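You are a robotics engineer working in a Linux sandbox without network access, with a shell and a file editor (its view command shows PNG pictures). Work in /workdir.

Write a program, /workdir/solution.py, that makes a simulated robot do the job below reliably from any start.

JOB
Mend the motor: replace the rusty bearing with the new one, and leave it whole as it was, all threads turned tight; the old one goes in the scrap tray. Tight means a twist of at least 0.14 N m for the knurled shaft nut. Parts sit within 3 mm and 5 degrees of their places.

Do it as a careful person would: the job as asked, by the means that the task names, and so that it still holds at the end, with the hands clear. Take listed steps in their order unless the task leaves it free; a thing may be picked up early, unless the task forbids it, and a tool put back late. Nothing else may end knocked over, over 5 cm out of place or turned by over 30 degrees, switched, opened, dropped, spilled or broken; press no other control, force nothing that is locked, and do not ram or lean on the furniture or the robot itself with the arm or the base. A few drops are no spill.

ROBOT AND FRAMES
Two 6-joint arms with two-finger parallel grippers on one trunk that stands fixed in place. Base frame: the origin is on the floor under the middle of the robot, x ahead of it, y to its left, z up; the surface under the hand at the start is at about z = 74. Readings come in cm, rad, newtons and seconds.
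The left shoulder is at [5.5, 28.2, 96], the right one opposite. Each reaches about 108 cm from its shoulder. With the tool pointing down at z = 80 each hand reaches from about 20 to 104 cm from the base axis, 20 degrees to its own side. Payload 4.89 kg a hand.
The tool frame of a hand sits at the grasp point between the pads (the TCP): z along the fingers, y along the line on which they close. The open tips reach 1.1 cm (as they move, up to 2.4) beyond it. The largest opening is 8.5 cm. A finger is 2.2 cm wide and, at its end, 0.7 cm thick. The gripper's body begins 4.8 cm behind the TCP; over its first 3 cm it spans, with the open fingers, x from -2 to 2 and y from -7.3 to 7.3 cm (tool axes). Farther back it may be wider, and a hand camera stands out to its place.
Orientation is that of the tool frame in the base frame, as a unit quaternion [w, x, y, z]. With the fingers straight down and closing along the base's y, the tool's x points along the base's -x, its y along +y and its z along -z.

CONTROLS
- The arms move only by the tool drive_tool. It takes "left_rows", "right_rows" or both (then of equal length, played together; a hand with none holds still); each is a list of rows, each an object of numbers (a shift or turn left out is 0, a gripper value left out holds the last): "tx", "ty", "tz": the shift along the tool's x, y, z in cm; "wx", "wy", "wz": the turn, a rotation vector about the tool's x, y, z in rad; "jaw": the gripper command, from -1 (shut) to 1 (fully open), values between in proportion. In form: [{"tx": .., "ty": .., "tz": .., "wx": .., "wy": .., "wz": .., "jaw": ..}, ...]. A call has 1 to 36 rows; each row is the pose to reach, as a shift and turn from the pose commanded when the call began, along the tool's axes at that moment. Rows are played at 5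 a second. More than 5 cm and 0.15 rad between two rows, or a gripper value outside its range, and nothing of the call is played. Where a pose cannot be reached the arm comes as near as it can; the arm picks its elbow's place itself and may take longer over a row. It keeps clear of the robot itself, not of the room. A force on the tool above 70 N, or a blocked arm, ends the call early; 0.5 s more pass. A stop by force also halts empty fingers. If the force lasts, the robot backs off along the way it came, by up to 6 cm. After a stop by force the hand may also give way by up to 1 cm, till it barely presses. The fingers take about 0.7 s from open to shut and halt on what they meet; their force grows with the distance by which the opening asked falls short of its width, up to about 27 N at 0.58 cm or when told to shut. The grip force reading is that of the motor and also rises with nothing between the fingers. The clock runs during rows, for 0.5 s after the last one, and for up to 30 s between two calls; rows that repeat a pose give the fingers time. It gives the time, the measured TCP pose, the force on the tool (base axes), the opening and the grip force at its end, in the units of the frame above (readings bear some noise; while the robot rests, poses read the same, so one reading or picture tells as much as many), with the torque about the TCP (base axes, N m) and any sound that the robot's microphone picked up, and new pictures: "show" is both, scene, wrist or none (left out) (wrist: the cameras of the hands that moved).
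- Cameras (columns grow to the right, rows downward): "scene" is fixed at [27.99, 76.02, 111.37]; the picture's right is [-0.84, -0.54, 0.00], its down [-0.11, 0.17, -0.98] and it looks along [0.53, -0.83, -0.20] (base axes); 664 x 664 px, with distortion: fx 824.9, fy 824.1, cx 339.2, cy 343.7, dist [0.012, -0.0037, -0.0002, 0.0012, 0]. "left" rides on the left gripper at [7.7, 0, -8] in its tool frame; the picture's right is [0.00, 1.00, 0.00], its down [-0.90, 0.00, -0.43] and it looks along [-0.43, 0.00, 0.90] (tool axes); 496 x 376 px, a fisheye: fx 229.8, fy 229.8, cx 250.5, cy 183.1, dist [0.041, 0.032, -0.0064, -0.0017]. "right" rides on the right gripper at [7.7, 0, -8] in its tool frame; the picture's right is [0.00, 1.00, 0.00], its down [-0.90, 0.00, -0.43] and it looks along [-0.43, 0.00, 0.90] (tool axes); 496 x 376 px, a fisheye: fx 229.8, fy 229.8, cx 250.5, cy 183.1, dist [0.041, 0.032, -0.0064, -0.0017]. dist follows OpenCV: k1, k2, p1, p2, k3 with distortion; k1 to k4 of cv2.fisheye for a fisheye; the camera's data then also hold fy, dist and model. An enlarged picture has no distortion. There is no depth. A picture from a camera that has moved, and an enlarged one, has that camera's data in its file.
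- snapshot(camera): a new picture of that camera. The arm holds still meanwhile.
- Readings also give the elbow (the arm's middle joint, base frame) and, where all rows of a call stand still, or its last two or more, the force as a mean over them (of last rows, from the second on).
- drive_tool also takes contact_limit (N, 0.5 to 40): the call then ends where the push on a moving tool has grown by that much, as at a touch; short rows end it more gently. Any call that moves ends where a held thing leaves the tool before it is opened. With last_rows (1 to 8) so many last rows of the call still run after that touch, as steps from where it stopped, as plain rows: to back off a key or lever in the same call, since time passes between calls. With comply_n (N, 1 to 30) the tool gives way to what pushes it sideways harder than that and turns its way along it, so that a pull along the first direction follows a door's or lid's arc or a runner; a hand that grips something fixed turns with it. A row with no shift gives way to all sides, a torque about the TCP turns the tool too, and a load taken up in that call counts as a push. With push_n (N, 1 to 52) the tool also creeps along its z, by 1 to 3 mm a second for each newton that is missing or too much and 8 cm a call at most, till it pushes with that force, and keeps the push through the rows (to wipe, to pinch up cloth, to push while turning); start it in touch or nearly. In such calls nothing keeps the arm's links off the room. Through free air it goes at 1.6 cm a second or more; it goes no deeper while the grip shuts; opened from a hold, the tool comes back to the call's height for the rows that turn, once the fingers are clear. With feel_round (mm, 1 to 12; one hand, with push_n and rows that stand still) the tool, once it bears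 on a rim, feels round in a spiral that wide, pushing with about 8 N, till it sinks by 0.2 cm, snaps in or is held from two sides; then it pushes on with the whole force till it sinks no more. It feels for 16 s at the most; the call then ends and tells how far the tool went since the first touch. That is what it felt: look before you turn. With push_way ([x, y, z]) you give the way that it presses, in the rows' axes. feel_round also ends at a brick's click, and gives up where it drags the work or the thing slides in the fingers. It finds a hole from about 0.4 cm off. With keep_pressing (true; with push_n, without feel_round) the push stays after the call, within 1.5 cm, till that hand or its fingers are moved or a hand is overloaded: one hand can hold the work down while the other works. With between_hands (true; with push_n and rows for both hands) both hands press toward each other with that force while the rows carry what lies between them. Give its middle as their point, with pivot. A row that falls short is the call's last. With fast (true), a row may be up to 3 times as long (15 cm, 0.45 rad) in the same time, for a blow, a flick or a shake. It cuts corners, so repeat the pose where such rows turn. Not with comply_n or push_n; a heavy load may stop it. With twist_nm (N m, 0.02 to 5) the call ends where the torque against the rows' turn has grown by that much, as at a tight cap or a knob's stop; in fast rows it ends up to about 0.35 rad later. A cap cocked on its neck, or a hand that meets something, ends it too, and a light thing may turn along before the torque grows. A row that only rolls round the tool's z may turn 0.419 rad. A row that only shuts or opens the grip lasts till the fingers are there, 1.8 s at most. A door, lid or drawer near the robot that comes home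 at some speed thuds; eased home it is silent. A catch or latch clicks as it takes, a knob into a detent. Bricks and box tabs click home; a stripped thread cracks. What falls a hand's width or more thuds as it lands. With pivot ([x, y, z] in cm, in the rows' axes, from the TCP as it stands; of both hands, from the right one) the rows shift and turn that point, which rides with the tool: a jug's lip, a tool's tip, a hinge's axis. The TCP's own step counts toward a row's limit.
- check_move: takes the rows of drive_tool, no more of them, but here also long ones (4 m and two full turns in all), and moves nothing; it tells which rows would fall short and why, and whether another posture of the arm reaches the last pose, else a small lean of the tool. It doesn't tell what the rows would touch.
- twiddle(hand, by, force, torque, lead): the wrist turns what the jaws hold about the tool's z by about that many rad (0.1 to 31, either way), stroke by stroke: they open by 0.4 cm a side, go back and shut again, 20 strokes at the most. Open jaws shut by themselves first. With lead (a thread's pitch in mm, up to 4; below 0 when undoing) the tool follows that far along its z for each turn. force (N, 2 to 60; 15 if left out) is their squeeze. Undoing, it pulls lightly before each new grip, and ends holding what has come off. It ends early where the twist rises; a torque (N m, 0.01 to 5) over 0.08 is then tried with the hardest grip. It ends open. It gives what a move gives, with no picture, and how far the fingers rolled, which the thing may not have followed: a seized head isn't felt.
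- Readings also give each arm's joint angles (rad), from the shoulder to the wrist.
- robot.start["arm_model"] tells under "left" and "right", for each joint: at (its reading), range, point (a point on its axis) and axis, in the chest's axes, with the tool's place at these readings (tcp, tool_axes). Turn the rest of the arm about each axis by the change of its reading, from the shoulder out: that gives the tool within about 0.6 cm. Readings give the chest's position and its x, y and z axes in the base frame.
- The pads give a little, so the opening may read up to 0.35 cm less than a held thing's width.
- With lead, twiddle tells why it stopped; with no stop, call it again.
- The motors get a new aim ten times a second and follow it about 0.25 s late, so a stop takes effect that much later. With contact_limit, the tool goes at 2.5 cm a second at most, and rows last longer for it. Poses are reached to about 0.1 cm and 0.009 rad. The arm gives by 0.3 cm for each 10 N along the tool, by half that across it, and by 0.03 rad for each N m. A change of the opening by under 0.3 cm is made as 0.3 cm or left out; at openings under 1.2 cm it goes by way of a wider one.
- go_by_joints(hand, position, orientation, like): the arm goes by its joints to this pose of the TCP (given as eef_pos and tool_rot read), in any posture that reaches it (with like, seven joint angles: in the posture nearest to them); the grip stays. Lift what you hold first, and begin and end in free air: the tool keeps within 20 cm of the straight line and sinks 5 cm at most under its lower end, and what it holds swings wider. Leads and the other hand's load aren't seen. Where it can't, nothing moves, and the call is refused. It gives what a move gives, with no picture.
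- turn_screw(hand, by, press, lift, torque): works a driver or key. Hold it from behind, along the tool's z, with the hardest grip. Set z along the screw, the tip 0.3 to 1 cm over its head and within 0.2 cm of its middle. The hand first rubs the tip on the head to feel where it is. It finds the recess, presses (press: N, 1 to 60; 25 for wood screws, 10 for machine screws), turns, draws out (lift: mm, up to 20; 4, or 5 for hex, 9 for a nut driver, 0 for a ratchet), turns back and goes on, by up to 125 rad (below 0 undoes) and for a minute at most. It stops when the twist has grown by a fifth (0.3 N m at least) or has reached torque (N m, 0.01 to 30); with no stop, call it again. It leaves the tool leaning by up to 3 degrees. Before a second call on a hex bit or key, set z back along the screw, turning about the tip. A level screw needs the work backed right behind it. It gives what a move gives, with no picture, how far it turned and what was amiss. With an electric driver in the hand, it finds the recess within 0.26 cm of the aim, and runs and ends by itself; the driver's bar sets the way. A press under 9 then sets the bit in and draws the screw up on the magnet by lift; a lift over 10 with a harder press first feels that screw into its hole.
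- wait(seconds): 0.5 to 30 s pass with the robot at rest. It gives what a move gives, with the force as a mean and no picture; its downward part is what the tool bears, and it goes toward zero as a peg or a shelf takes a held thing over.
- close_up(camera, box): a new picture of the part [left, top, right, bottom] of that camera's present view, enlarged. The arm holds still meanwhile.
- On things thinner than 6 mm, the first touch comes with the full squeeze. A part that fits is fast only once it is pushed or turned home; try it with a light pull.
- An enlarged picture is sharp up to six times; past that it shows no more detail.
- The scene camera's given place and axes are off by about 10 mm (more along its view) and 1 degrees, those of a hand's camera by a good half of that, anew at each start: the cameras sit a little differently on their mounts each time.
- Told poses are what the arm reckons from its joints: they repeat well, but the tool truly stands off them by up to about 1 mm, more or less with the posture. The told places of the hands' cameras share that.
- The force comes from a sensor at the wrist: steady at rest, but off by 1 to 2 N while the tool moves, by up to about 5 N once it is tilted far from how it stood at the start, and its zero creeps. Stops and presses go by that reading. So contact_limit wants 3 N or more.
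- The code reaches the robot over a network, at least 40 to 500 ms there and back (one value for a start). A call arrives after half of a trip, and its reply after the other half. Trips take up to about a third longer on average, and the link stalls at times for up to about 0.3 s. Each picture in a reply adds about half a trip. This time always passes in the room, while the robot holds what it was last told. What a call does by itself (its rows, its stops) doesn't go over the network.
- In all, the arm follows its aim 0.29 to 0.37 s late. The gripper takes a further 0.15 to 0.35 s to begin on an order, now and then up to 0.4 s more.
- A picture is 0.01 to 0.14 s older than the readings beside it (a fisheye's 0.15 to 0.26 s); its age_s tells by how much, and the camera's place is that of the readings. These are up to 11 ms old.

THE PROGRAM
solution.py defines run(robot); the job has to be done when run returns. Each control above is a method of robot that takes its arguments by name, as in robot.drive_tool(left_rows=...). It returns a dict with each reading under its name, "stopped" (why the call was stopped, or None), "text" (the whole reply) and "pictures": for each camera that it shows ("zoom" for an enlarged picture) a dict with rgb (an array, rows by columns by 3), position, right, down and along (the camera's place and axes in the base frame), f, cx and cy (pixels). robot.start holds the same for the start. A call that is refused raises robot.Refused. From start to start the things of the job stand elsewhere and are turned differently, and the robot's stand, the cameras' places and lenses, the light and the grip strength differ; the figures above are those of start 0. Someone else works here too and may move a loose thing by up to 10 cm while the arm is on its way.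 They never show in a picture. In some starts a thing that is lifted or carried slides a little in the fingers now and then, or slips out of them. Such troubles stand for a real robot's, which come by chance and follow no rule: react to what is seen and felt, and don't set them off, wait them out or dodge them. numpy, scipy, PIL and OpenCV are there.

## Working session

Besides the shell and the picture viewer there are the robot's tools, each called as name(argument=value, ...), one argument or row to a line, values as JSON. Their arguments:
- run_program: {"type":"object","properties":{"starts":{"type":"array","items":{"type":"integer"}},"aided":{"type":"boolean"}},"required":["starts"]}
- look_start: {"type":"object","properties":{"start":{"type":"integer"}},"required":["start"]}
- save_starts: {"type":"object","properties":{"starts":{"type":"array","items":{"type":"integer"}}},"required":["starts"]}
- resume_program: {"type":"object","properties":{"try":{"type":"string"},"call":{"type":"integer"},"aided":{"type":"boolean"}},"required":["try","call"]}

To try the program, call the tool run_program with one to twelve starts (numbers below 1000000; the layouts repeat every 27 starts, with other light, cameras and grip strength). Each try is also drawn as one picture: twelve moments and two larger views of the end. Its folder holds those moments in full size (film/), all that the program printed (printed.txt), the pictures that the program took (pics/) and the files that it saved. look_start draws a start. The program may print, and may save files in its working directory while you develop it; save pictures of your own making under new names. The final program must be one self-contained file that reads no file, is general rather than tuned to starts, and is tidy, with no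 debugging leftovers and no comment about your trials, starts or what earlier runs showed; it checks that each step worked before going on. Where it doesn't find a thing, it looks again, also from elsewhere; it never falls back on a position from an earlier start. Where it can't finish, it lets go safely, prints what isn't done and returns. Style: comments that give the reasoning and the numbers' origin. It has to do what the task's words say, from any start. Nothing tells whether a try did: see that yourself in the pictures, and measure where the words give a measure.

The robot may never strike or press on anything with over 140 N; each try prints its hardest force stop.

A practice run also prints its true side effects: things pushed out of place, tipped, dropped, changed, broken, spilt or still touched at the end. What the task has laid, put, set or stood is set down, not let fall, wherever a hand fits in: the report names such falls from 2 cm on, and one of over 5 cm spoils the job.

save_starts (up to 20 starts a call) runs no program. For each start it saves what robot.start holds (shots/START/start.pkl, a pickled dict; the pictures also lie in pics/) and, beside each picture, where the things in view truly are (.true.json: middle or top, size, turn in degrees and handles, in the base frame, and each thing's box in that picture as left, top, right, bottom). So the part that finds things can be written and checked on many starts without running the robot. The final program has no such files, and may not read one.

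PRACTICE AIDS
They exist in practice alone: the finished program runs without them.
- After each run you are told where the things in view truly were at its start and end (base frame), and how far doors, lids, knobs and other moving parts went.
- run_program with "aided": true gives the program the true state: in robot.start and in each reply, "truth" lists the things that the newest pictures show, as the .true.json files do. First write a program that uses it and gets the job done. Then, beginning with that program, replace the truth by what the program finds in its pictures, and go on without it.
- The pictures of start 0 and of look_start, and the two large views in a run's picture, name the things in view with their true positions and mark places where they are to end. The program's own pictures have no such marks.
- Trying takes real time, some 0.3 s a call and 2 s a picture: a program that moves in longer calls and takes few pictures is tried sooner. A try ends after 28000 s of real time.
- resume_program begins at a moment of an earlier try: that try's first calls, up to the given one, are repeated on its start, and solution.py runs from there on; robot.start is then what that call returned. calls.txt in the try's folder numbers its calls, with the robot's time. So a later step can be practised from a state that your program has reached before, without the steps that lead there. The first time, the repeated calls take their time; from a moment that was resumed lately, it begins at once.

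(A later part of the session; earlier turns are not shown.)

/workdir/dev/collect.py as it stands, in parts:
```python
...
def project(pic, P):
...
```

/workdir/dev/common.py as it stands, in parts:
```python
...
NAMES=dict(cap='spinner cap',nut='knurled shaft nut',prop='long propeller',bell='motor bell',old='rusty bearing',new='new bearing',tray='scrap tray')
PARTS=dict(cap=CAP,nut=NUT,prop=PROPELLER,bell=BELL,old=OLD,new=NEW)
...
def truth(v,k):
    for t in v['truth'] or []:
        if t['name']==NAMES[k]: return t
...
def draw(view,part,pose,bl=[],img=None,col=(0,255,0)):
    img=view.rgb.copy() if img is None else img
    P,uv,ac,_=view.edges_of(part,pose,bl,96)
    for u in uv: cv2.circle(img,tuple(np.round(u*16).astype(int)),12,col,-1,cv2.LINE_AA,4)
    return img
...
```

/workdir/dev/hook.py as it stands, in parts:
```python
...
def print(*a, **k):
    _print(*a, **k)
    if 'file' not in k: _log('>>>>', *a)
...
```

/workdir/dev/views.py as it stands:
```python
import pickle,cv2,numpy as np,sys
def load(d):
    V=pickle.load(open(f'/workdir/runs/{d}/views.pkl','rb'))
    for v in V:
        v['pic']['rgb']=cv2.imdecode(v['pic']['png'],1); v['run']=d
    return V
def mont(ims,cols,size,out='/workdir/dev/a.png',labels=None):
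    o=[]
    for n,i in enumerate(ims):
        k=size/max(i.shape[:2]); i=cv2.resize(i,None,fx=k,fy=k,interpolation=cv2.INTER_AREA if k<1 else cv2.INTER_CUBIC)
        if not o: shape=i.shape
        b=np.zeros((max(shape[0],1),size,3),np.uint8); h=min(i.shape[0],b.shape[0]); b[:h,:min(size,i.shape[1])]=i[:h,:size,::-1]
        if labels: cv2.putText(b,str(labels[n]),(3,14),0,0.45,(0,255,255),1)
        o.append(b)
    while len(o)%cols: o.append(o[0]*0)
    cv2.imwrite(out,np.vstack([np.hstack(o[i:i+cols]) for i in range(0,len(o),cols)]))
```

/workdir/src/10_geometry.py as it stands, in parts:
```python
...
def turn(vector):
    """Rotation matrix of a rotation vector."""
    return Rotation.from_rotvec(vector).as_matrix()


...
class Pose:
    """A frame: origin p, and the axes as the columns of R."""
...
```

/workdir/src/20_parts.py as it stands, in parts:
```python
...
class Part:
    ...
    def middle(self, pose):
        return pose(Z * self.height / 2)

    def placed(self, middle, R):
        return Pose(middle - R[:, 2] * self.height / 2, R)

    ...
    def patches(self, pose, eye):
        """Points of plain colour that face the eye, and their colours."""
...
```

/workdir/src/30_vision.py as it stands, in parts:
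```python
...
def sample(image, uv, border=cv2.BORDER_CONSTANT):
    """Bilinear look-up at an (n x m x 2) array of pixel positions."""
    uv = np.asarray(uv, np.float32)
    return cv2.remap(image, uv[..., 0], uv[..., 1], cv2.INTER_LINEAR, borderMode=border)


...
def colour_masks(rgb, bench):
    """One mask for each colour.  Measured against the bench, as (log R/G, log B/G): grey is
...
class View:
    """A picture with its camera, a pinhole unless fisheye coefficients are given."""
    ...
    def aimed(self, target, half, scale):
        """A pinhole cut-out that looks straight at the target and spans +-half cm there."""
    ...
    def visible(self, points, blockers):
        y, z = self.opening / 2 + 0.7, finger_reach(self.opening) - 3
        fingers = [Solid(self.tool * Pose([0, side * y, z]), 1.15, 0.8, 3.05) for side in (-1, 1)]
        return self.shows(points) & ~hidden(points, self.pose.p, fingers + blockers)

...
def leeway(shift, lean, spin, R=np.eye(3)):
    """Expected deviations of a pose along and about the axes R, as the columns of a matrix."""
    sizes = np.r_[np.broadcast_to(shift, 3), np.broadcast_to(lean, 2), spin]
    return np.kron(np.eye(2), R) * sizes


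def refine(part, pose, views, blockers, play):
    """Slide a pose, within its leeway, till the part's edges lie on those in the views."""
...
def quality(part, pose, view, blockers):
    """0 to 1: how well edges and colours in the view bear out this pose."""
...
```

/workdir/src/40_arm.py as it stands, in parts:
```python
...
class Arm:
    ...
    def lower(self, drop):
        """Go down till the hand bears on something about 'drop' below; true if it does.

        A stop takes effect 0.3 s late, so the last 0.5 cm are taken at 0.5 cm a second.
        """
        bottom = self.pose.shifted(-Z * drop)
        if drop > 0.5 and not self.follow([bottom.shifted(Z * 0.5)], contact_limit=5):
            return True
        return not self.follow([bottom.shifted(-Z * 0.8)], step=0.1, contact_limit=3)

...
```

View /workdir/runs/014_start21/film.png

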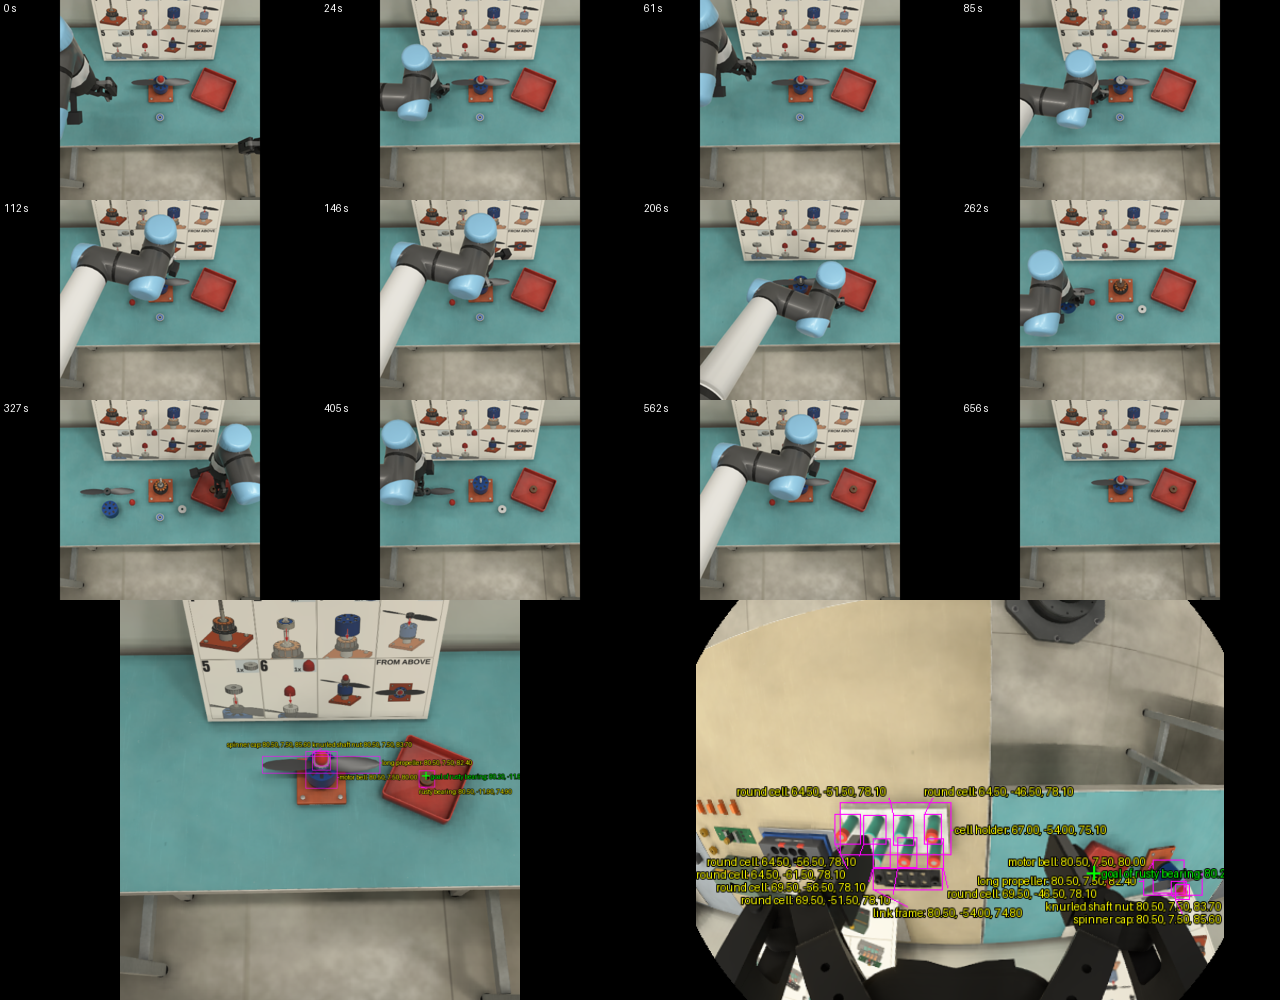

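```bash
cd /workdir/runs/014_start21; cut -c1-190 log.txt | sed -n '151,$p' | grep -v -E "close_up close_up|regrip|look_at/(travel|grip)" | sed -e 's/stopped in row/STOP/; s/(left hand): the force on the tool changed.*//; s/contact_limit/cl/; s/a\[[-0. ]*\]//' | cut -c1-175 | head -215
```

```text
115 [206] l set_down/release/grip  n1  p[73.   -0.15 76.76]  f[ 0. -0.  0.] t0.01 w4.0 g0.1 
      fit shaft nut n1 q0.83 [72.94 -0.19 74.64] lean 1
   # inspect 0.4s shaft nut mid [72.91 -0.18 74.7 ] lean 0 yaw 112.1 ERR [ 0.01 -0.08  0.  ] ttilt 0 tyaw -112.0
>>>> Done: take off the shaft nut
      fit propeller n53 q0.54 [80.47  7.37 82.42] lean 0
   # inspect 1.1s propeller mid [80.47  7.37 82.42] lean 0 yaw 90.1 ERR [-0.03 -0.13  0.02] ttilt 0 tyaw -90.0
121 [216] l take/reach_shaft/grip  n1  p[80.52  7.36 91.98] a[-1.57 -0.    0.  ] f[ 0. -0.  0.] t-0.03 w4.0 g0.0 
122 [217] l take/reach_shaft/travel  n3  p[80.5   7.36 88.89] a[-1.57 -0.    0.  ] f[ 0. -0.  0.] t0.0 w4.0 g0.0 
123 [220] l take_off/take/reach_shaft  n3 {'cl': 5} p[80.52  7.45 84.43] a[-1.57  0.01  0.  ] f[-0. -0.  0.] t-0.01 w4.0 g0.0 
124 [221] l take/close_on/grip  n1  p[80.52  7.46 84.44] a[-1.57  0.01 -0.  ] f[ 0. -0.  0.] t-0.01 w2.6 g37.4 
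125 [224] l take_off/take/shift  n3 {'cl': 35} p[80.48  7.46 88.53] a[-1.57  0.01  0.  ] f[ 0. -0. -0.] t-0.02 w2.6 g37.0 
   # plan_rest 0.1s [80.49 27.01 76.64] [-1.57  0.    0.  ]
126 [228] l park/set_down/travel  n14  p[80.44 27.03 81.07] a[-1.57  0.   -0.  ] f[ 0. -0.  0.] t-0.02 w2.6 g37.4 
      fit propeller n19 q0.69 [80.43 26.93 78.96] lean 0
   # check_load 0.7s True held [-0.11 -0.02  2.71] mid [80.43 26.93 78.96] lean 0 yaw 90.0 ERR [ 0.03 -0.17 -0.14] ttilt 0 tyaw -90.0
128 [231] l park/set_down/lower  n3 {'cl': 5} p[80.49 27.02 77.25] a[-1.57  0.   -0.  ] f[-0. -0. -0.] t-0.02 w2.6 g37.3 
129 [233] l park/set_down/lower  n15 {'cl': 3} p[80.42 27.03 76.64] a[-1.57  0.   -0.  ] f[-0. -0.  1.] t-0.01 w2.6 g37.2 STOP 9 (left hand): the force on the tool chang
130 [234] l set_down/release/grip  n1  p[80.42 27.04 76.64] a[-1.57  0.   -0.  ] f[-0. -0.  0.] t-0.01 w3.81 g0.1 
      fit propeller n53 q0.65 [80.3  26.68 73.91] lean 7
      fit propeller n424 q0.65 [80.38 26.97 74.55] lean 0
   # inspect 4.9s propeller mid [80.38 26.99 74.6 ] lean 0 yaw 90.0 ERR [-0.02 -0.11  0.  ] ttilt 0 tyaw -90.0
>>>> Done: take off the propeller
      fit motor bell n4 q0.84 [80.5   7.41 79.98] lean 0
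   # inspect 0.7s motor bell mid [80.5   7.41 79.98] lean 0 yaw 0.1 ERR [ 0.   -0.09 -0.02] ttilt 0 tyaw -90.0
137 [250] l take/reach_shaft/travel  n2  p[80.52  7.4  88.37] a[-0.01  0.    0.01] f[ 0. -0.  0.] t-0.01 w6.89 g0.1 
138 [253] l take_off/take/reach_shaft  n4 {'cl': 5} p[80.5   7.43 81.43]  f[ 0. -0.  1.] t0.0 w6.89 g0.0 
139 [255] l take/close_on/grip  n1  p[80.51  7.43 81.44]  f[0. 0. 0.] t-0.01 w5.48 g38.2 
140 [259] l take_off/take/shift  n5 {'cl': 35} p[80.5   7.43 89.14]  f[ 0. -0. -1.] t-0.02 w5.48 g37.7 
   # plan_rest 0.0s [72.99 25.4  77.28] [0. 0. 0.]
141 [262] l park/set_down/travel  n15  p[73.03 25.37 83.25]  f[ 0. -0. -1.] t-0.01 w5.48 g37.7 
      fit motor bell n4 q0.85 [73.04 25.28 81.79] lean 1
   # check_load 0.4s True held [-0.01 -0.11  3.26] mid [73.04 25.28 81.79] lean 1 yaw 0.1 ERR [ 0.04 -0.12 -0.01] ttilt 1 tyaw -90.0
143 [266] l park/set_down/lower  n4 {'cl': 5} p[73.01 25.37 77.81]  f[ 0. -0. -1.] t0.01 w5.48 g37.5 
144 [268] l park/set_down/lower  n15 {'cl': 3} p[73.02 25.38 77.24]  f[ 0. -0.  0.] t0.01 w5.48 g37.7 STOP 9 
145 [270] l set_down/release/grip  n1  p[73.02 25.38 77.24]  f[ 0. -0.  0.] t0.01 w6.71 g0.0 
      fit motor bell n4 q0.83 [73.05 25.33 75.76] lean 0
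   # inspect 0.7s motor bell mid [73.03 25.33 75.8 ] lean 0 yaw 0.1 ERR [ 0.03 -0.07  0.  ] ttilt 0 tyaw -90.0
>>>> Done: take off the motor bell
      fit rusty bearing n1 q0.70 [80.5   7.42 80.75] lean 0
   # inspect 0.5s rusty bearing mid [80.5   7.42 80.75] lean 0 yaw -0.0 ERR [-0.   -0.08  0.05] ttilt 0 tyaw -90.0
151 [279] l take/reach_shaft/grip  n1  p[80.43  7.35 88.17] a[-0.   -0.01 -0.  ] f[ 0. -0.  0.] t-0.03 w4.25 g0.1 
152 [280] l take/reach_shaft/travel  n3  p[80.52  7.36 88.81] a[0.   0.01 0.01] f[0. 0. 0.] t-0.02 w4.25 g0.1 
153 [284] l scrap/take/reach_shaft  n4 {'cl': 5} p[80.47  7.44 82.63] a[-0.01 -0.   -0.  ] f[ 0. -0.  0.] t-0.03 w4.25 g0.0 
154 [285] l take/close_on/grip  n1  p[80.48  7.44 82.64] a[-0.01 -0.   -0.  ] f[ 0. -0.  0.] t-0.02 w2.79 g35.7 
155 [288] l scrap/take/shift  n4 {'cl': 35} p[80.46  7.46 88.35] a[-0.01 -0.   -0.  ] f[ 0. -0. -0.] t-0.02 w2.79 g35.6 
   # plan_rest 0.0s [ 80.2  -12.    76.97] [-0.01 -0.15  0.  ]
156 [292] l scrap/set_down/travel  n14  p[ 80.31 -11.99  80.97] a[-0.   -0.15 -0.  ] f[-0.  0. -0.] t-0.01 w2.79 g36.0 
      fit rusty bearing n1 q0.73 [ 80.66 -12.08  78.96] lean 9
   # check_load 0.1s True held [-0.04 -0.11  2.53] mid [ 80.66 -12.08  78.96] lean 9 yaw 0.0 ERR [ 0.06 -0.08 -0.04] ttilt 9 tyaw -90.0
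158 [294] l scrap/set_down/lower  n3 {'cl': 5} p[ 80.32 -11.99  77.62] a[-0.   -0.15 -0.  ] f[ 0.  0. -0.] t-0.02 w2.79 g36.7 
159 [296] l scrap/set_down/lower  n15 {'cl': 3} p[ 80.27 -11.96  77.03] a[-0.   -0.15 -0.  ] f[ 0.  1. -1.] t-0.03 w2.79 g36.2 STOP 9 (left hand): the force on the tool 
160 [298] l set_down/release/grip  n1  p[ 80.27 -11.96  77.03] a[-0.   -0.15 -0.  ] f[ 0.  1. -0.] t-0.02 w4.0 g0.0 
161 [303] l use/withdraw/travel  n24  p[58.39 27.23 97.34] a[-0.01 -0.04  0.  ] f[ 0.  0. -0.] t0.0 w4.0 g0.0 
162 [306] l use/withdraw/travel  n9  p[ 49.96  41.91 104.13]  f[ 0. -0.  0.] t0.02 w4.0 g0.0 
163 [311] r inspect/overview/travel  n22  p[ 80.65 -12.07  89.96]  f[0. 0. 0.] t0.05 w8.51 g0.1 
164 r inspect/overview/snapshot snapshot 
   # learn 0.2s tray (array([ 80., -12.,   0.]), -30) true [([80.2, -11.8, 75.4], 154.0)]
165 [313] r inspect/calibrate/travel  n7  p[75.64 -4.04 87.92]  f[ 0.  0. -0.] t0.03 w8.51 g0.1 
      fit rusty bearing n1 q0.78 [ 80.21 -12.09  74.98] lean 1
167 [316] r inspect/calibrate/travel  n9  p[ 75.5  -20.07  87.93]  f[ 0.  0. -0.] t0.02 w8.51 g0.0 
      fit rusty bearing n1 q0.78 [ 80.03 -12.02  74.93] lean 1
169 [320] r inspect/calibrate/travel  n15  p[ 80.53 -13.05  81.83] a[ 1.45 -0.   -0.01] f[ 0. -0. -0.] t0.04 w8.51 g0.0 
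      fit rusty bearing n1 q0.77 [ 80.75 -12.35  75.04] lean 0
171 [326] r inspect/calibrate/travel  n24  p[ 80.56 -11.23  81.91] a[-1.22 -0.    0.  ] f[ 0.  0. -1.] t0.03 w8.51 g0.1 
172 [327] r inspect/calibrate/travel  n3  p[ 80.43 -11.02  81.91] a[-1.44 -0.    0.  ] f[ 0.  0. -0.] t0.04 w8.51 g0.0 
      fit rusty bearing n1 q0.77 [ 80.35 -11.48  74.98] lean 0
174 [331] r inspect/calibrate/travel  n14  p[ 79.58 -12.1   81.93] a[-0.01 -0.   -0.  ] f[0. 0. 0.] t0.04 w8.51 g0.0 
      fit rusty bearing n1 q0.76 [ 80.17 -12.08  74.99] lean 1
   # calibrate 1.3s mid [ 80.6  -11.87  74.9 ] lean 0 yaw 0.2 ERR [0.1  0.03 0.  ] ttilt 0 tyaw -90.0 fix [0.23 0.24 0.33] [-0.4  -0.08  0.53]
      fit rusty bearing n1 q0.78 [ 80.63 -11.89  74.87] lean 0
   # inspect 2.4s rusty bearing mid [ 80.81 -11.9   74.5 ] lean 0 yaw 0.2 ERR [ 0.31  0.   -0.4 ] ttilt 0 tyaw -90.0
178 [335] r scrap/overview/travel  n8  p[ 76.09 -11.92  92.1 ] a[0.   0.   0.01] f[ 1.  0. -0.] t0.03 w8.51 g0.1 
179 r scrap/overview/snapshot snapshot 
   # learn 0.2s tray (array([ 80.5, -11.5,   0. ]), -25) true [([80.2, -11.8, 75.4], 154.0)]
>>>> Done: put the rusty bearing in the tray
180 [340] r use/withdraw/travel  n21  p[ 49.88 -41.97 103.86] a[-0.01  0.   -0.01] f[0. 0. 0.] t0.01 w8.51 g0.0 
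      fit new bearing n1 q0.86 [70.17  7.79 74.44] lean 0
   # inspect 0.8s new bearing mid [70.14  7.79 74.5 ] lean 0 yaw 0.0 ERR [ 0.04 -0.11  0.  ] ttilt 0 tyaw -167.0
   # plan_grasp 0.0s [70.14  7.79 76.55] [-0.  0.  0.] (np.float64(2.8), np.float64(4.199999999999999))
184 [349] l take/pick/travel  n2  p[70.16  7.77 81.15] a[ 0.   -0.01  0.  ] f[ 0.  0. -0.] t0.03 w4.29 g0.1 
185 [351] l put_on/take/pick  n3 {'cl': 5} p[70.11  7.82 76.5 ] a[-0.    0.01  0.  ] f[ 0. -0.  0.] t0.01 w4.29 g0.1 
186 [353] l pick/close_on/grip  n1  p[70.11  7.82 76.52]  f[ 0. -0.  1.] t0.02 w2.73 g35.0 
187 [356] l put_on/mount/travel  n12  p[80.46  7.48 89.91] a[-0.    0.01  0.  ] f[-0.  0. -0.] t0.0 w2.73 g35.1 
      fit new bearing n1 q0.84 [80.46  7.41 87.85] lean 0
   # check_load 0.1s True held [-0.02 -0.07  2.56] mid [80.46  7.41 87.85] lean 0 yaw 0.0 ERR [-0.04 -0.09 -0.05] ttilt 0 tyaw -167.0
189 [357] l _run_code/put_on/mount  n2  p[80.43  7.38 89.91] a[-0.    0.01  0.  ] f[0. 0. 0.] t0.0 w2.73 g35.2 
190 [358] l _run_code/put_on/mount  n2 {'cl': 4} p[80.53  7.49 88.26] a[ 0.    0.   -0.01] f[-0. -0. -0.] t-0.02 w2.73 g35.5 
191 [365] l put_on/mount/press_home  n4 {'push_n': 8, 'feel_round': 4} p[80.59  7.47 82.67] a[ 0.    0.01 -0.01] f[ 0. -0.  0.] t0.01 w2.6 g31.6 STOP 4 (left hand): it sank an
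192 [366] l press_home/release/grip  n1  p[80.59  7.47 82.67] a[ 0.    0.01 -0.01] f[ 0. -0.  0.] t0.01 w3.81 g0.0 
      fit new bearing n1 q0.87 [80.51  7.43 80.69] lean 0
   # inspect 0.4s new bearing mid [80.51  7.43 80.69] lean 0 yaw 0.0 ERR [ 0.01 -0.07 -0.01] ttilt 0 tyaw -157.0
>>>> Done: put on the new bearing
      fit motor bell n4 q0.84 [73.01 25.32 75.77] lean 0
   # inspect 0.8s motor bell mid [73.   25.33 75.8 ] lean 0 yaw 0.0 ERR [ 0.   -0.07  0.  ] ttilt 0 tyaw -90.0
   # plan_grasp 0.0s [73.   25.33 77.2 ] [-0.  0.  0.] (np.float64(5.5), np.float64(6.9))
199 [376] l take/pick/travel  n2  p[73.01 25.28 81.63]  f[-0. -0.  0.] t0.0 w6.93 g0.1 
200 [379] l put_on/take/pick  n3 {'cl': 5} p[72.96 25.4  77.25]  f[ 0. -0.  0.] t0.0 w6.93 g0.1 
201 [380] l pick/close_on/grip  n1  p[72.96 25.39 77.26]  f[ 0. -0.  1.] t-0.01 w5.48 g37.5 
202 [384] l put_on/mount/travel  n17  p[80.53  7.37 92.19]  f[-0. -0. -1.] t0.01 w5.48 g37.7 
      fit motor bell n4 q0.83 [80.61  7.3  90.64] lean 0
   # check_load 0.4s True held [-0.08 -0.08  3.35] mid [80.61  7.3  90.64] lean 0 yaw 0.0 ERR [ 0.01 -0.1  -0.06] ttilt 0 tyaw -90.0
204 [386] l _run_code/put_on/mount  n2  p[80.42  7.48 92.15]  f[ 0. -0. -1.] t0.0 w5.48 g38.0 
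205 [389] l _run_code/put_on/mount  n4 {'cl': 4} p[80.37  7.48 86.06] a[ 0.    0.01 -0.  ] f[ 0. -0. -1.] t-0.02 w5.48 g38.3 
206 [395] l put_on/mount/press_home  n4 {'push_n': 8, 'feel_round': 4} p[80.45  7.45 81.46]  f[0. 0. 1.] t-0.01 w5.48 g38.1 STOP 4 (left hand): it sank and bears agai
207 [397] l press_home/release/grip  n1  p[80.45  7.45 81.46]  f[0. 0. 0.] t-0.02 w6.71 g0.0 
      fit motor bell n4 q0.83 [80.51  7.38 79.96] lean 0
   # inspect 0.7s motor bell mid [80.51  7.38 79.96] lean 0 yaw 0.0 ERR [ 0.01 -0.12 -0.04] ttilt 0 tyaw -90.0
>>>> Done: put on the motor bell
      fit propeller n53 q0.67 [80.29 26.66 73.85] lean 7
      fit propeller n424 q0.65 [80.39 26.98 74.57] lean 0
   # inspect 5.4s propeller mid [80.38 27.   74.6 ] lean 0 yaw 90.0 ERR [-0.02 -0.1   0.  ] ttilt 0 tyaw -90.0
   # plan_grasp 0.0s [80.38 27.   76.6 ] [-1.57  0.    0.  ] (np.float64(2.6), np.float64(4.0))
213 [411] l take/pick/grip  n1  p[80.46 26.98 84.2 ] a[-1.57 -0.01  0.  ] f[ 0. -0.  0.] t0.01 w4.0 g0.0 
214 [412] l take/pick/travel  n3  p[80.33 26.96 81.07] a[-1.58  0.    0.  ] f[ 0. -0.  0.] t0.0 w4.0 g0.1 
215 [415] l put_on/take/pick  n3 {'cl': 5} p[80.44 26.98 76.65] a[-1.58  0.    0.  ] f[0. 0. 0.] t-0.02 w4.0 g0.1 
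216 [416] l pick/close_on/grip  n1  p[80.44 26.98 76.64] a[-1.57  0.   -0.  ] f[ 0. -0.  0.] t-0.01 w2.6 g36.3 
217 [420] l put_on/mount/travel  n16  p[80.4   7.43 90.06] a[-1.57 -0.    0.  ] f[ 0. -0. -0.] t0.0 w2.6 g36.1 
      fit propeller n19 q0.61 [80.35  7.37 87.91] lean 1
   # check_load 0.7s True held [-0.06 -0.04  2.75] mid [80.35  7.37 87.91] lean 1 yaw 90.1 ERR [-0.05 -0.13 -0.09] ttilt 0 tyaw -90.0
219 [422] l _run_code/put_on/mount  n2  p[80.56  7.43 90.12] a[-1.57  0.01  0.01] f[ 0. -0.  0.] t0.02 w2.6 g36.5 
220 [424] l _run_code/put_on/mount  n2 {'cl': 4} p[80.53  7.45 88.42] a[-1.57  0.01  0.01] f[ 0. -0.  0.] t0.01 w2.6 g36.4 
221 [429] l put_on/mount/press_home  n4 {'push_n': 8, 'feel_round': 4} p[80.49  7.44 84.46] a[-1.57  0.01  0.01] f[ 0. -0.  1.] t0.02 w2.6 g37.3 STOP 4 (left hand): it sank an
222 [430] l press_home/release/grip  n1  p[80.5   7.44 84.47] a[-1.57  0.01  0.01] f[ 0. -0.  0.] t0.02 w3.81 g0.0 
      fit propeller n53 q0.54 [80.45  7.41 82.29] lean 0
   # inspect 1.1s propeller mid [80.45  7.41 82.29] lean 0 yaw 90.0 ERR [-0.05 -0.09 -0.11] ttilt 0 tyaw -90.0
>>>> Done: put on the propeller
      fit shaft nut n1 q0.82 [72.93 -0.18 74.66] lean 0
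   # inspect 0.5s shaft nut mid [72.9  -0.18 74.7 ] lean 0 yaw 112.1 ERR [ 0.   -0.08  0.  ] ttilt 0 tyaw -112.0
   # plan_grasp 0.0s [72.9  -0.18 76.8 ] [-0.  0.  0.] (np.float64(3.0), np.float64(4.4))
229 [442] l take/pick/travel  n2  p[72.93 -0.2  81.29]  f[0. 0. 0.] t0.01 w4.4 g0.0 
230 [444] l put_on/take/pick  n3 {'cl': 5} p[72.87 -0.19 76.79] a[-0.   -0.    0.01] f[-0. -0.  0.] t0.0 w4.4 g0.1 
231 [446] l pick/close_on/grip  n1  p[72.87 -0.19 76.81] a[-0.   -0.    0.01] f[0. 0. 1.] t0.01 w2.75 g30.8 
232 [449] l put_on/mount/travel  n12  p[80.47  7.33 90.22] a[ 0.01 -0.   -0.  ] f[ 0. -0. -1.] t-0.01 w2.75 g30.4 
      fit shaft nut n1 q0.80 [80.55  7.25 88.1 ] lean 1
   # check_load 0.1s True held [-0.06 -0.09  2.82] mid [80.55  7.25 88.1 ] lean 1 yaw 112.8 ERR [ 0.05 -0.15 -0.  ] ttilt 1 tyaw -112.0
234 [450] l _run_code/put_on/mount  n2  p[80.39  7.51 90.24] a[-0.   -0.01 -0.  ] f[-0. -0. -0.] t0.0 w2.75 g30.9 
235 [452] l _run_code/put_on/mount  n2 {'cl': 4} p[80.39  7.42 88.53] a[-0.   -0.01 -0.01] f[-0. -0. -0.] t-0.01 w2.75 g30.9 
236 [458] l put_on/mount/press_home  n4 {'push_n': 8, 'feel_round': 4} p[80.44  7.45 86.56] a[-0.   -0.01 -0.02] f[0. 1. 1.] t0.04 w2.75 g30.5 STOP 4 (left hand): it sank and 
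237 [460] l press_home/release/grip  n1  p[80.44  7.46 86.56] a[-0.   -0.01 -0.02] f[ 0. -0.  0.] t0.02 w4.0 g0.0 
      fit shaft nut n1 q0.78 [80.49  7.4  84.48] lean 0
   # inspect 0.4s shaft nut mid [80.49  7.4  84.48] lean 0 yaw 112.2 ERR [-0.01 -0.1  -0.02] ttilt 0 tyaw -112.0
241 [467] l screw_down/reach_shaft/travel  n19  p[80.56  7.42 89.06] a[ 1.97  0.   -0.  ] f[ 0. -0.  0.] t0.01 w4.4 g0.1 
242 [469] l put_on/screw_down/reach_shaft  n2 {'cl': 5} p[80.47  7.4  86.58] a[1.97 0.   0.  ] f[ 0. -0.  0.] t-0.02 w4.4 g0.1 
243 [470] l screw_down/close_on/grip  n1  p[80.51  7.42 86.6 ] a[1.97 0.   0.  ] f[2. 0. 0.] t-0.03 w2.99 g37.1 
244 [474] l put_on/screw_down/roll  n11 {'twist_nm': 0.1} p[80.53  7.5  86.54] a[-1.96  0.01  0.  ] f[0. 5. 1.] t0.03 w2.99 g37.7 
248 [481] l screw_down/close_on/grip  n1  p[80.54  7.4  86.52] a[1.96 0.01 0.  ] f[2. 1. 0.] t0.0 w2.99 g37.3 
249 [484] l put_on/screw_down/roll  n11 {'twist_nm': 0.1} p[80.52  7.55 86.47] a[-1.97  0.    0.  ] f[0. 5. 1.] t0.03 w2.99 g38.0 
253 [490] l screw_down/close_on/grip  n1  p[80.51  7.49 86.42] a[ 1.96  0.   -0.  ] f[-0. -1.  0.] t0.0 w2.99 g37.4 
254 [494] l put_on/screw_down/roll  n11 {'twist_nm': 0.1} p[80.48  7.46 86.35] a[-1.97 -0.   -0.  ] f[ 0.  0. -0.] t0.0 w2.99 g37.8 
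258 [500] l screw_down/close_on/grip  n1  p[80.51  7.45 86.27] a[1.96 0.   0.  ] f[2. 0. 0.] t-0.01 w2.99 g37.7 
259 [504] l put_on/screw_down/roll  n11 {'twist_nm': 0.1} p[80.5   7.48 86.22] a[-1.97  0.   -0.  ] f[-0.  2.  0.] t0.01 w2.99 g37.3 
263 [510] l screw_down/close_on/grip  n1  p[80.53  7.42 86.29] a[1.96 0.   0.  ] f[1. 0. 0.] t-0.01 w2.99 g38.1 
264 [513] l put_on/screw_down/roll  n11 {'twist_nm': 0.1} p[80.5   7.5  86.25] a[-1.97  0.   -0.  ] f[0. 2. 1.] t0.03 w2.99 g37.6 
268 [520] l screw_down/close_on/grip  n1  p[80.55  7.35 86.24] a[1.96 0.   0.01] f[3. 1. 0.] t-0.02 w2.99 g37.2 
269 [523] l put_on/screw_down/roll  n11 {'twist_nm': 0.1} p[80.54  7.59 86.18] a[-1.97  0.01  0.  ] f[-0.  4.  1.] t0.03 w2.99 g38.4 
273 [530] l screw_down/close_on/grip  n1  p[80.49  7.45 86.2 ] a[ 1.96  0.   -0.  ] f[ 0. -0.  0.] t0.0 w2.99 g37.8 
274 [533] l put_on/screw_down/roll  n11 {'twist_nm': 0.1} p[80.5   7.48 86.14] a[-1.97  0.   -0.  ] f[ 0. -0.  1.] t0.03 w2.99 g37.2 
278 [540] l screw_down/close_on/grip  n1  p[80.51  7.44 86.03] a[1.97 0.   0.  ] f[2. 0. 1.] t0.02 w2.99 g37.4 
279 [547] l put_on/screw_down/roll  n34 {'twist_nm': 0.1} p[80.51  7.47 85.93] a[-1.97  0.   -0.  ] f[-0.  3.  0.] t0.01 w2.99 g37.5 
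283 [553] l screw_down/close_on/grip  n1  p[80.5   7.43 85.95] a[1.96 0.01 0.  ] f[2. 1. 0.] t0.01 w2.99 g37.6 
284 [561] l put_on/screw_down/roll  n34 {'twist_nm': 0.1} p[80.53  7.49 85.89] a[-1.97  0.    0.  ] f[0. 3. 1.] t0.02 w2.99 g38.1 
288 [567] l screw_down/close_on/grip  n1  p[80.5   7.43 85.89] a[1.96 0.   0.  ] f[1. 0. 0.] t-0.02 w2.99 g37.9 
289 [574] l put_on/screw_down/roll  n34 {'twist_nm': 0.1} p[80.47  7.45 85.81] a[-0.06  0.01 -0.  ] f[0. 1. 0.] t-0.12 w2.99 g38.5 STOP 20 (left hand): the torque grew by the 
290 [575] l put_on/screw_down/roll  n1  p[80.47  7.46 85.81] a[-0.16  0.01 -0.  ] f[-0. -0.  0.] t0.17 w2.99 g38.0 
291 [576] l put_on/screw_down/roll  n1  p[80.47  7.46 85.81] a[-0.18  0.01 -0.  ] f[0. 0. 0.] t0.19 w2.99 g37.9 
292 [577] l put_on/screw_down/roll  n1  p[80.47  7.46 85.81] a[-0.21  0.01 -0.  ] f[ 0. -0.  0.] t0.19 w2.99 g37.8 
293 [578] l put_on/screw_down/roll  n1  p[80.47  7.46 85.81] a[-0.25  0.01 -0.  ] f[ 0. -0.  0.] t0.22 w2.99 g37.5 
294 [579] l put_on/screw_down/roll  n1  p[80.47  7.46 85.81] a[-0.27  0.01 -0.  ] f[ 0. -0.  0.] t0.22 w2.99 g37.9 
295 [579] l put_on/screw_down/roll  n1  p[80.47  7.46 85.81] a[-0.31  0.01 -0.  ] f[ 0. -0.  0.] t0.15 w2.99 g37.8 
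296 [580] l put_on/screw_down/roll  n1  p[80.47  7.47 85.81] a[-0.34  0.01  0.  ] f[ 0. -0.  1.] t0.21 w2.99 g37.2 
297 [581] l put_on/screw_down/roll  n1  p[80.47  7.48 85.81] a[-0.37  0.01  0.01] f[0. 0. 0.] t0.23 w2.99 g37.6 
298 [582] l put_on/screw_down/roll  n1  p[80.47  7.47 85.8 ] a[-0.4   0.01 -0.  ] f[-0. -1.  0.] t0.24 w2.99 g38.0 
299 [583] l put_on/screw_down/roll  n1  p[80.47  7.47 85.8 ] a[-0.43  0.01  0.  ] f[-0. -0.  0.] t0.21 w2.99 g37.1 
300 [584] l put_on/screw_down/roll  n1  p[80.47  7.47 85.8 ] a[-0.45  0.01  0.  ] f[ 0. -0.  0.] t0.17 w2.99 g37.5 
301 [584] l put_on/screw_down/roll  n1  p[80.48  7.47 85.8 ] a[-0.49  0.01  0.  ] f[-0. -0.  0.] t0.11 w2.97 g37.5 
302 [585] l put_on/screw_down/roll  n1  p[80.48  7.47 85.8 ] a[-0.59  0.01 -0.  ] f[ 0. -0.  0.] t0.0 w2.93 g34.9 
303 [586] l put_on/screw_down/roll  n1  p[80.48  7.48 85.8 ] a[-0.7   0.01  0.  ] f[ 0.  0. -0.] t-0.14 w2.84 g32.1 
304 [587] l put_on/screw_down/roll  n1  p[80.48  7.48 85.8 ] a[-0.79  0.01  0.  ] f[ 0. -0.  0.] t0.22 w2.75 g30.7 
305 [588] l put_on/screw_down/roll  n1  p[80.48  7.48 85.8 ] a[-0.81  0.01  0.  ] f[-0. -0.  0.] t0.27 w2.75 g30.6 
306 [589] l put_on/screw_down/roll  n1  p[80.48  7.49 85.8 ] a[-0.83  0.01  0.  ] f[-0. -1.  0.] t0.48 w2.79 g31.2 
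307 [590] l screw_down/release/grip  n1  p[80.48  7.49 85.8 ] a[-0.85  0.01  0.  ] f[-0. -0.  0.] t0.02 w4.0 g0.0 
      fit shaft nut n1 q0.78 [80.49  7.39 83.75] lean 0
   # inspect 0.5s shaft nut mid [80.49  7.39 83.75] lean 0 yaw -0.0 ERR [-0.01 -0.11  0.05] ttilt 0 tyaw -114.0
>>>> Done: put on the shaft nut
      fit spinner cap n1 q0.90 [76.02 17.78 75.22] lean 1
   # inspect 0.4s spinner cap mid [76.07 17.77 75.15] lean 0 yaw -0.1 ERR [ 0.07 -0.13  0.05] ttilt 0 tyaw -90.0
   # plan_grasp 0.0s [76.07 17.77 76.75] [-0.  0.  0.] (np.float64(2.2), np.float64(3.6))
313 [599] l take/pick/grip  n1  p[76.14 17.83 82.26] a[ 0.   -0.01  0.  ] f[0. 0. 0.] t-0.01 w3.61 g0.2 
314 [600] l take/pick/travel  n2  p[76.08 17.75 81.2 ] a[ 0.    0.   -0.01] f[ 0. -0.  1.] t0.01 w3.61 g0.0 
315 [603] l put_on/take/pick  n3 {'cl': 5} p[76.08 17.75 76.8 ]  f[ 0. -0.  0.] t-0.01 w3.61 g0.0 
316 [604] l pick/close_on/grip  n1  p[76.08 17.75 76.81]  f[ 0. -0.  0.] t0.0 w1.08 g0.1 
317 [606] l close_on/release/grip  n1  p[76.08 17.75 76.81]  f[-0. -0.  0.] t-0.01 w2.29 g0.1 
>>>> Trying again: the fingers did not close on the spinner cap.
      fit spinner cap n1 q0.01 [76.25 18.84 75.15] lean 2
      fit spinner cap n118 q0.02 [77.32 18.72 75.47] lean 154
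   # inspect 1.3s spinner cap None true [71.5, 12.2, 75.1] tilt 0
>>>> Looking for the spinner cap.
321 [612] l search/overview/travel  n8  p[73.07 17.86 92.99]  f[ 0. -0.  0.] t-0.02 w3.61 g0.1 
322 [614] l search/overview/grip  n1  p[73.07 17.84 92.97]  f[ 0. -0.  0.] t-0.02 w8.47 g0.0 
323 l search/overview/snapshot snapshot 
   # learn 0.2s tray (array([ 79., -12.,   0.]), -30) true [([80.2, -11.8, 75.4], 154.0)]
   # suspects 0.0s [[71.5, 12.0, 75.1], [85.5, -19.0, 75.1], [85.5, -12.0, 75.1], [78.0, -12.5, 75.1], [78.5, -10.0, 75.1], [105.5, 11.0, 75.1], [88.0, -14.0, 75.1]]
      fit spinner cap n118 q0.89 [71.56 12.13 75.21] lean 1
      fit spinner cap n1 q0.90 [71.52 12.11 75.24] lean 1
   # inspect 0.4s spinner cap mid [71.57 12.1  75.15] lean 0 yaw -0.0 ERR [ 0.07 -0.1   0.05] ttilt 0 tyaw -67.0
   # plan_grasp 0.0s [71.57 12.1  76.75] [-0.  0.  0.] (np.float64(2.2), np.float64(3.6))
327 [620] l take/pick/grip  n1  p[71.59 12.11 82.38]  f[-0.  0.  0.] t-0.01 w3.63 g0.0 
328 [621] l take/pick/travel  n2  p[71.54 12.13 81.18] a[-0.   -0.   -0.01] f[0. 0. 0.] t-0.02 w3.63 g0.0 
329 [624] l put_on/take/pick  n3 {'cl': 5} p[71.59 12.1  76.83] a[-0.    0.01  0.  ] f[ 0. -0.  0.] t0.0 w3.63 g0.0 
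330 [625] l pick/close_on/grip  n1  p[71.59 12.1  76.83] a[-0.    0.01  0.  ] f[0. 0. 0.] t0.01 w2.16 g35.3 
331 [628] l put_on/mount/travel  n13  p[80.43  7.35 91.18] a[-0.    0.01  0.  ] f[ 0. -0.  0.] t-0.02 w2.16 g36.2 
      fit spinner cap n1 q0.77 [80.41  7.29 89.55] lean 1
   # check_load 0.1s True held [ 0.   -0.02  2.78] mid [80.41  7.29 89.55] lean 1 yaw 0.0 ERR [ 0.01 -0.11 -0.05] ttilt 2 tyaw -66.0
333 [629] l _run_code/put_on/mount  n2  p[80.53  7.49 91.19] a[-0.    0.01  0.03] f[-0.  0.  0.] t0.0 w2.16 g35.9 
334 [631] l _run_code/put_on/mount  n3 {'cl': 4} p[80.52  7.49 88.53] a[-0.    0.01  0.03] f[ 0. -0.  0.] t-0.01 w2.16 g35.8 
```

```bash
cd /workdir/dev; cat >> common.py <<'E'
def load2(run):
    V={}
    for v in pickle.load(open(f'/workdir/runs/{run}/views.pkl','rb')):
        w=View(cv2.imdecode(v['png'],1),Pose(v['p'],v['R']),v['f'],v['c'],v['fish'],v['bench'],Pose(v['tp'],v['tR']),v['w']); w.truth=v['truth']; V[v['n']]=w
    return V
def tp2(w,k,off=(0,0,0)):
    t=w.truth[NAMES[k]]; return PARTS[k].placed(np.array(t['centre'])+off,turn(Z*np.radians(t['yaw'])))
E
cat > t_p.py <<'E'
from common import *
V=load2('014_start21'); print(list(V)); ims=[];lab=[]
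for n,k in((34,'prop'),(120,'prop'),(127,'prop'),(132,'prop'),(218,'prop'),(49,'cap')):
    n=min(V,key=lambda m:abs(m-n)); w=V[n]; part=PARTS[k]; pose=tp2(w,k,(0,-0.1,0))
    cut=w.aimed(part.middle(pose), part.span + part.height / 2 + 0.8, 40 / np.sqrt(part.span))
    pose=refine(part,pose,[cut],[],leeway(0.1,0.02,0.02))
    pts,col=part.patches(pose,cut.pose.p); keep=cut.visible(pts,[]); m=colour_masks(sample(cut.rgb,cut.project(pts[keep])[None])[0],cut.bench)
    print(n,cut.rgb.shape,quality(part,pose,cut,[]),m[col[keep],np.arange(keep.sum())].mean())
    ims.append(draw(w,part,pose)); lab.append(n)
mont(ims,3,600,labels=lab)
E
python t_p.py
```

```text
[3, 5, 7, 19, 20, 22, 24, 26, 29, 31, 33, 34, 35, 37, 38, 40, 42, 49, 55, 58, 112, 118, 120, 127, 133, 136, 142, 148, 150, 157, 164, 166, 168, 170, 173, 175, 177, 179, 183, 188, 195, 198, 203, 210, 212, 218, 225, 228, 233, 240, 310, 312, 320, 323, 324, 326, 332, 339, 342]
34 (297, 297, 3) 0.4935056482213653 0.725
120 (297, 297, 3) 0.47436793136842814 1.0
127 (297, 297, 3) 0.677687505323506 1.0
133 (297, 297, 3) 0.6220499973313065 1.0
218 (297, 297, 3) 0.6045783961304068 1.0
49 (241, 241, 3) 0.5630727516508519 0.5
```

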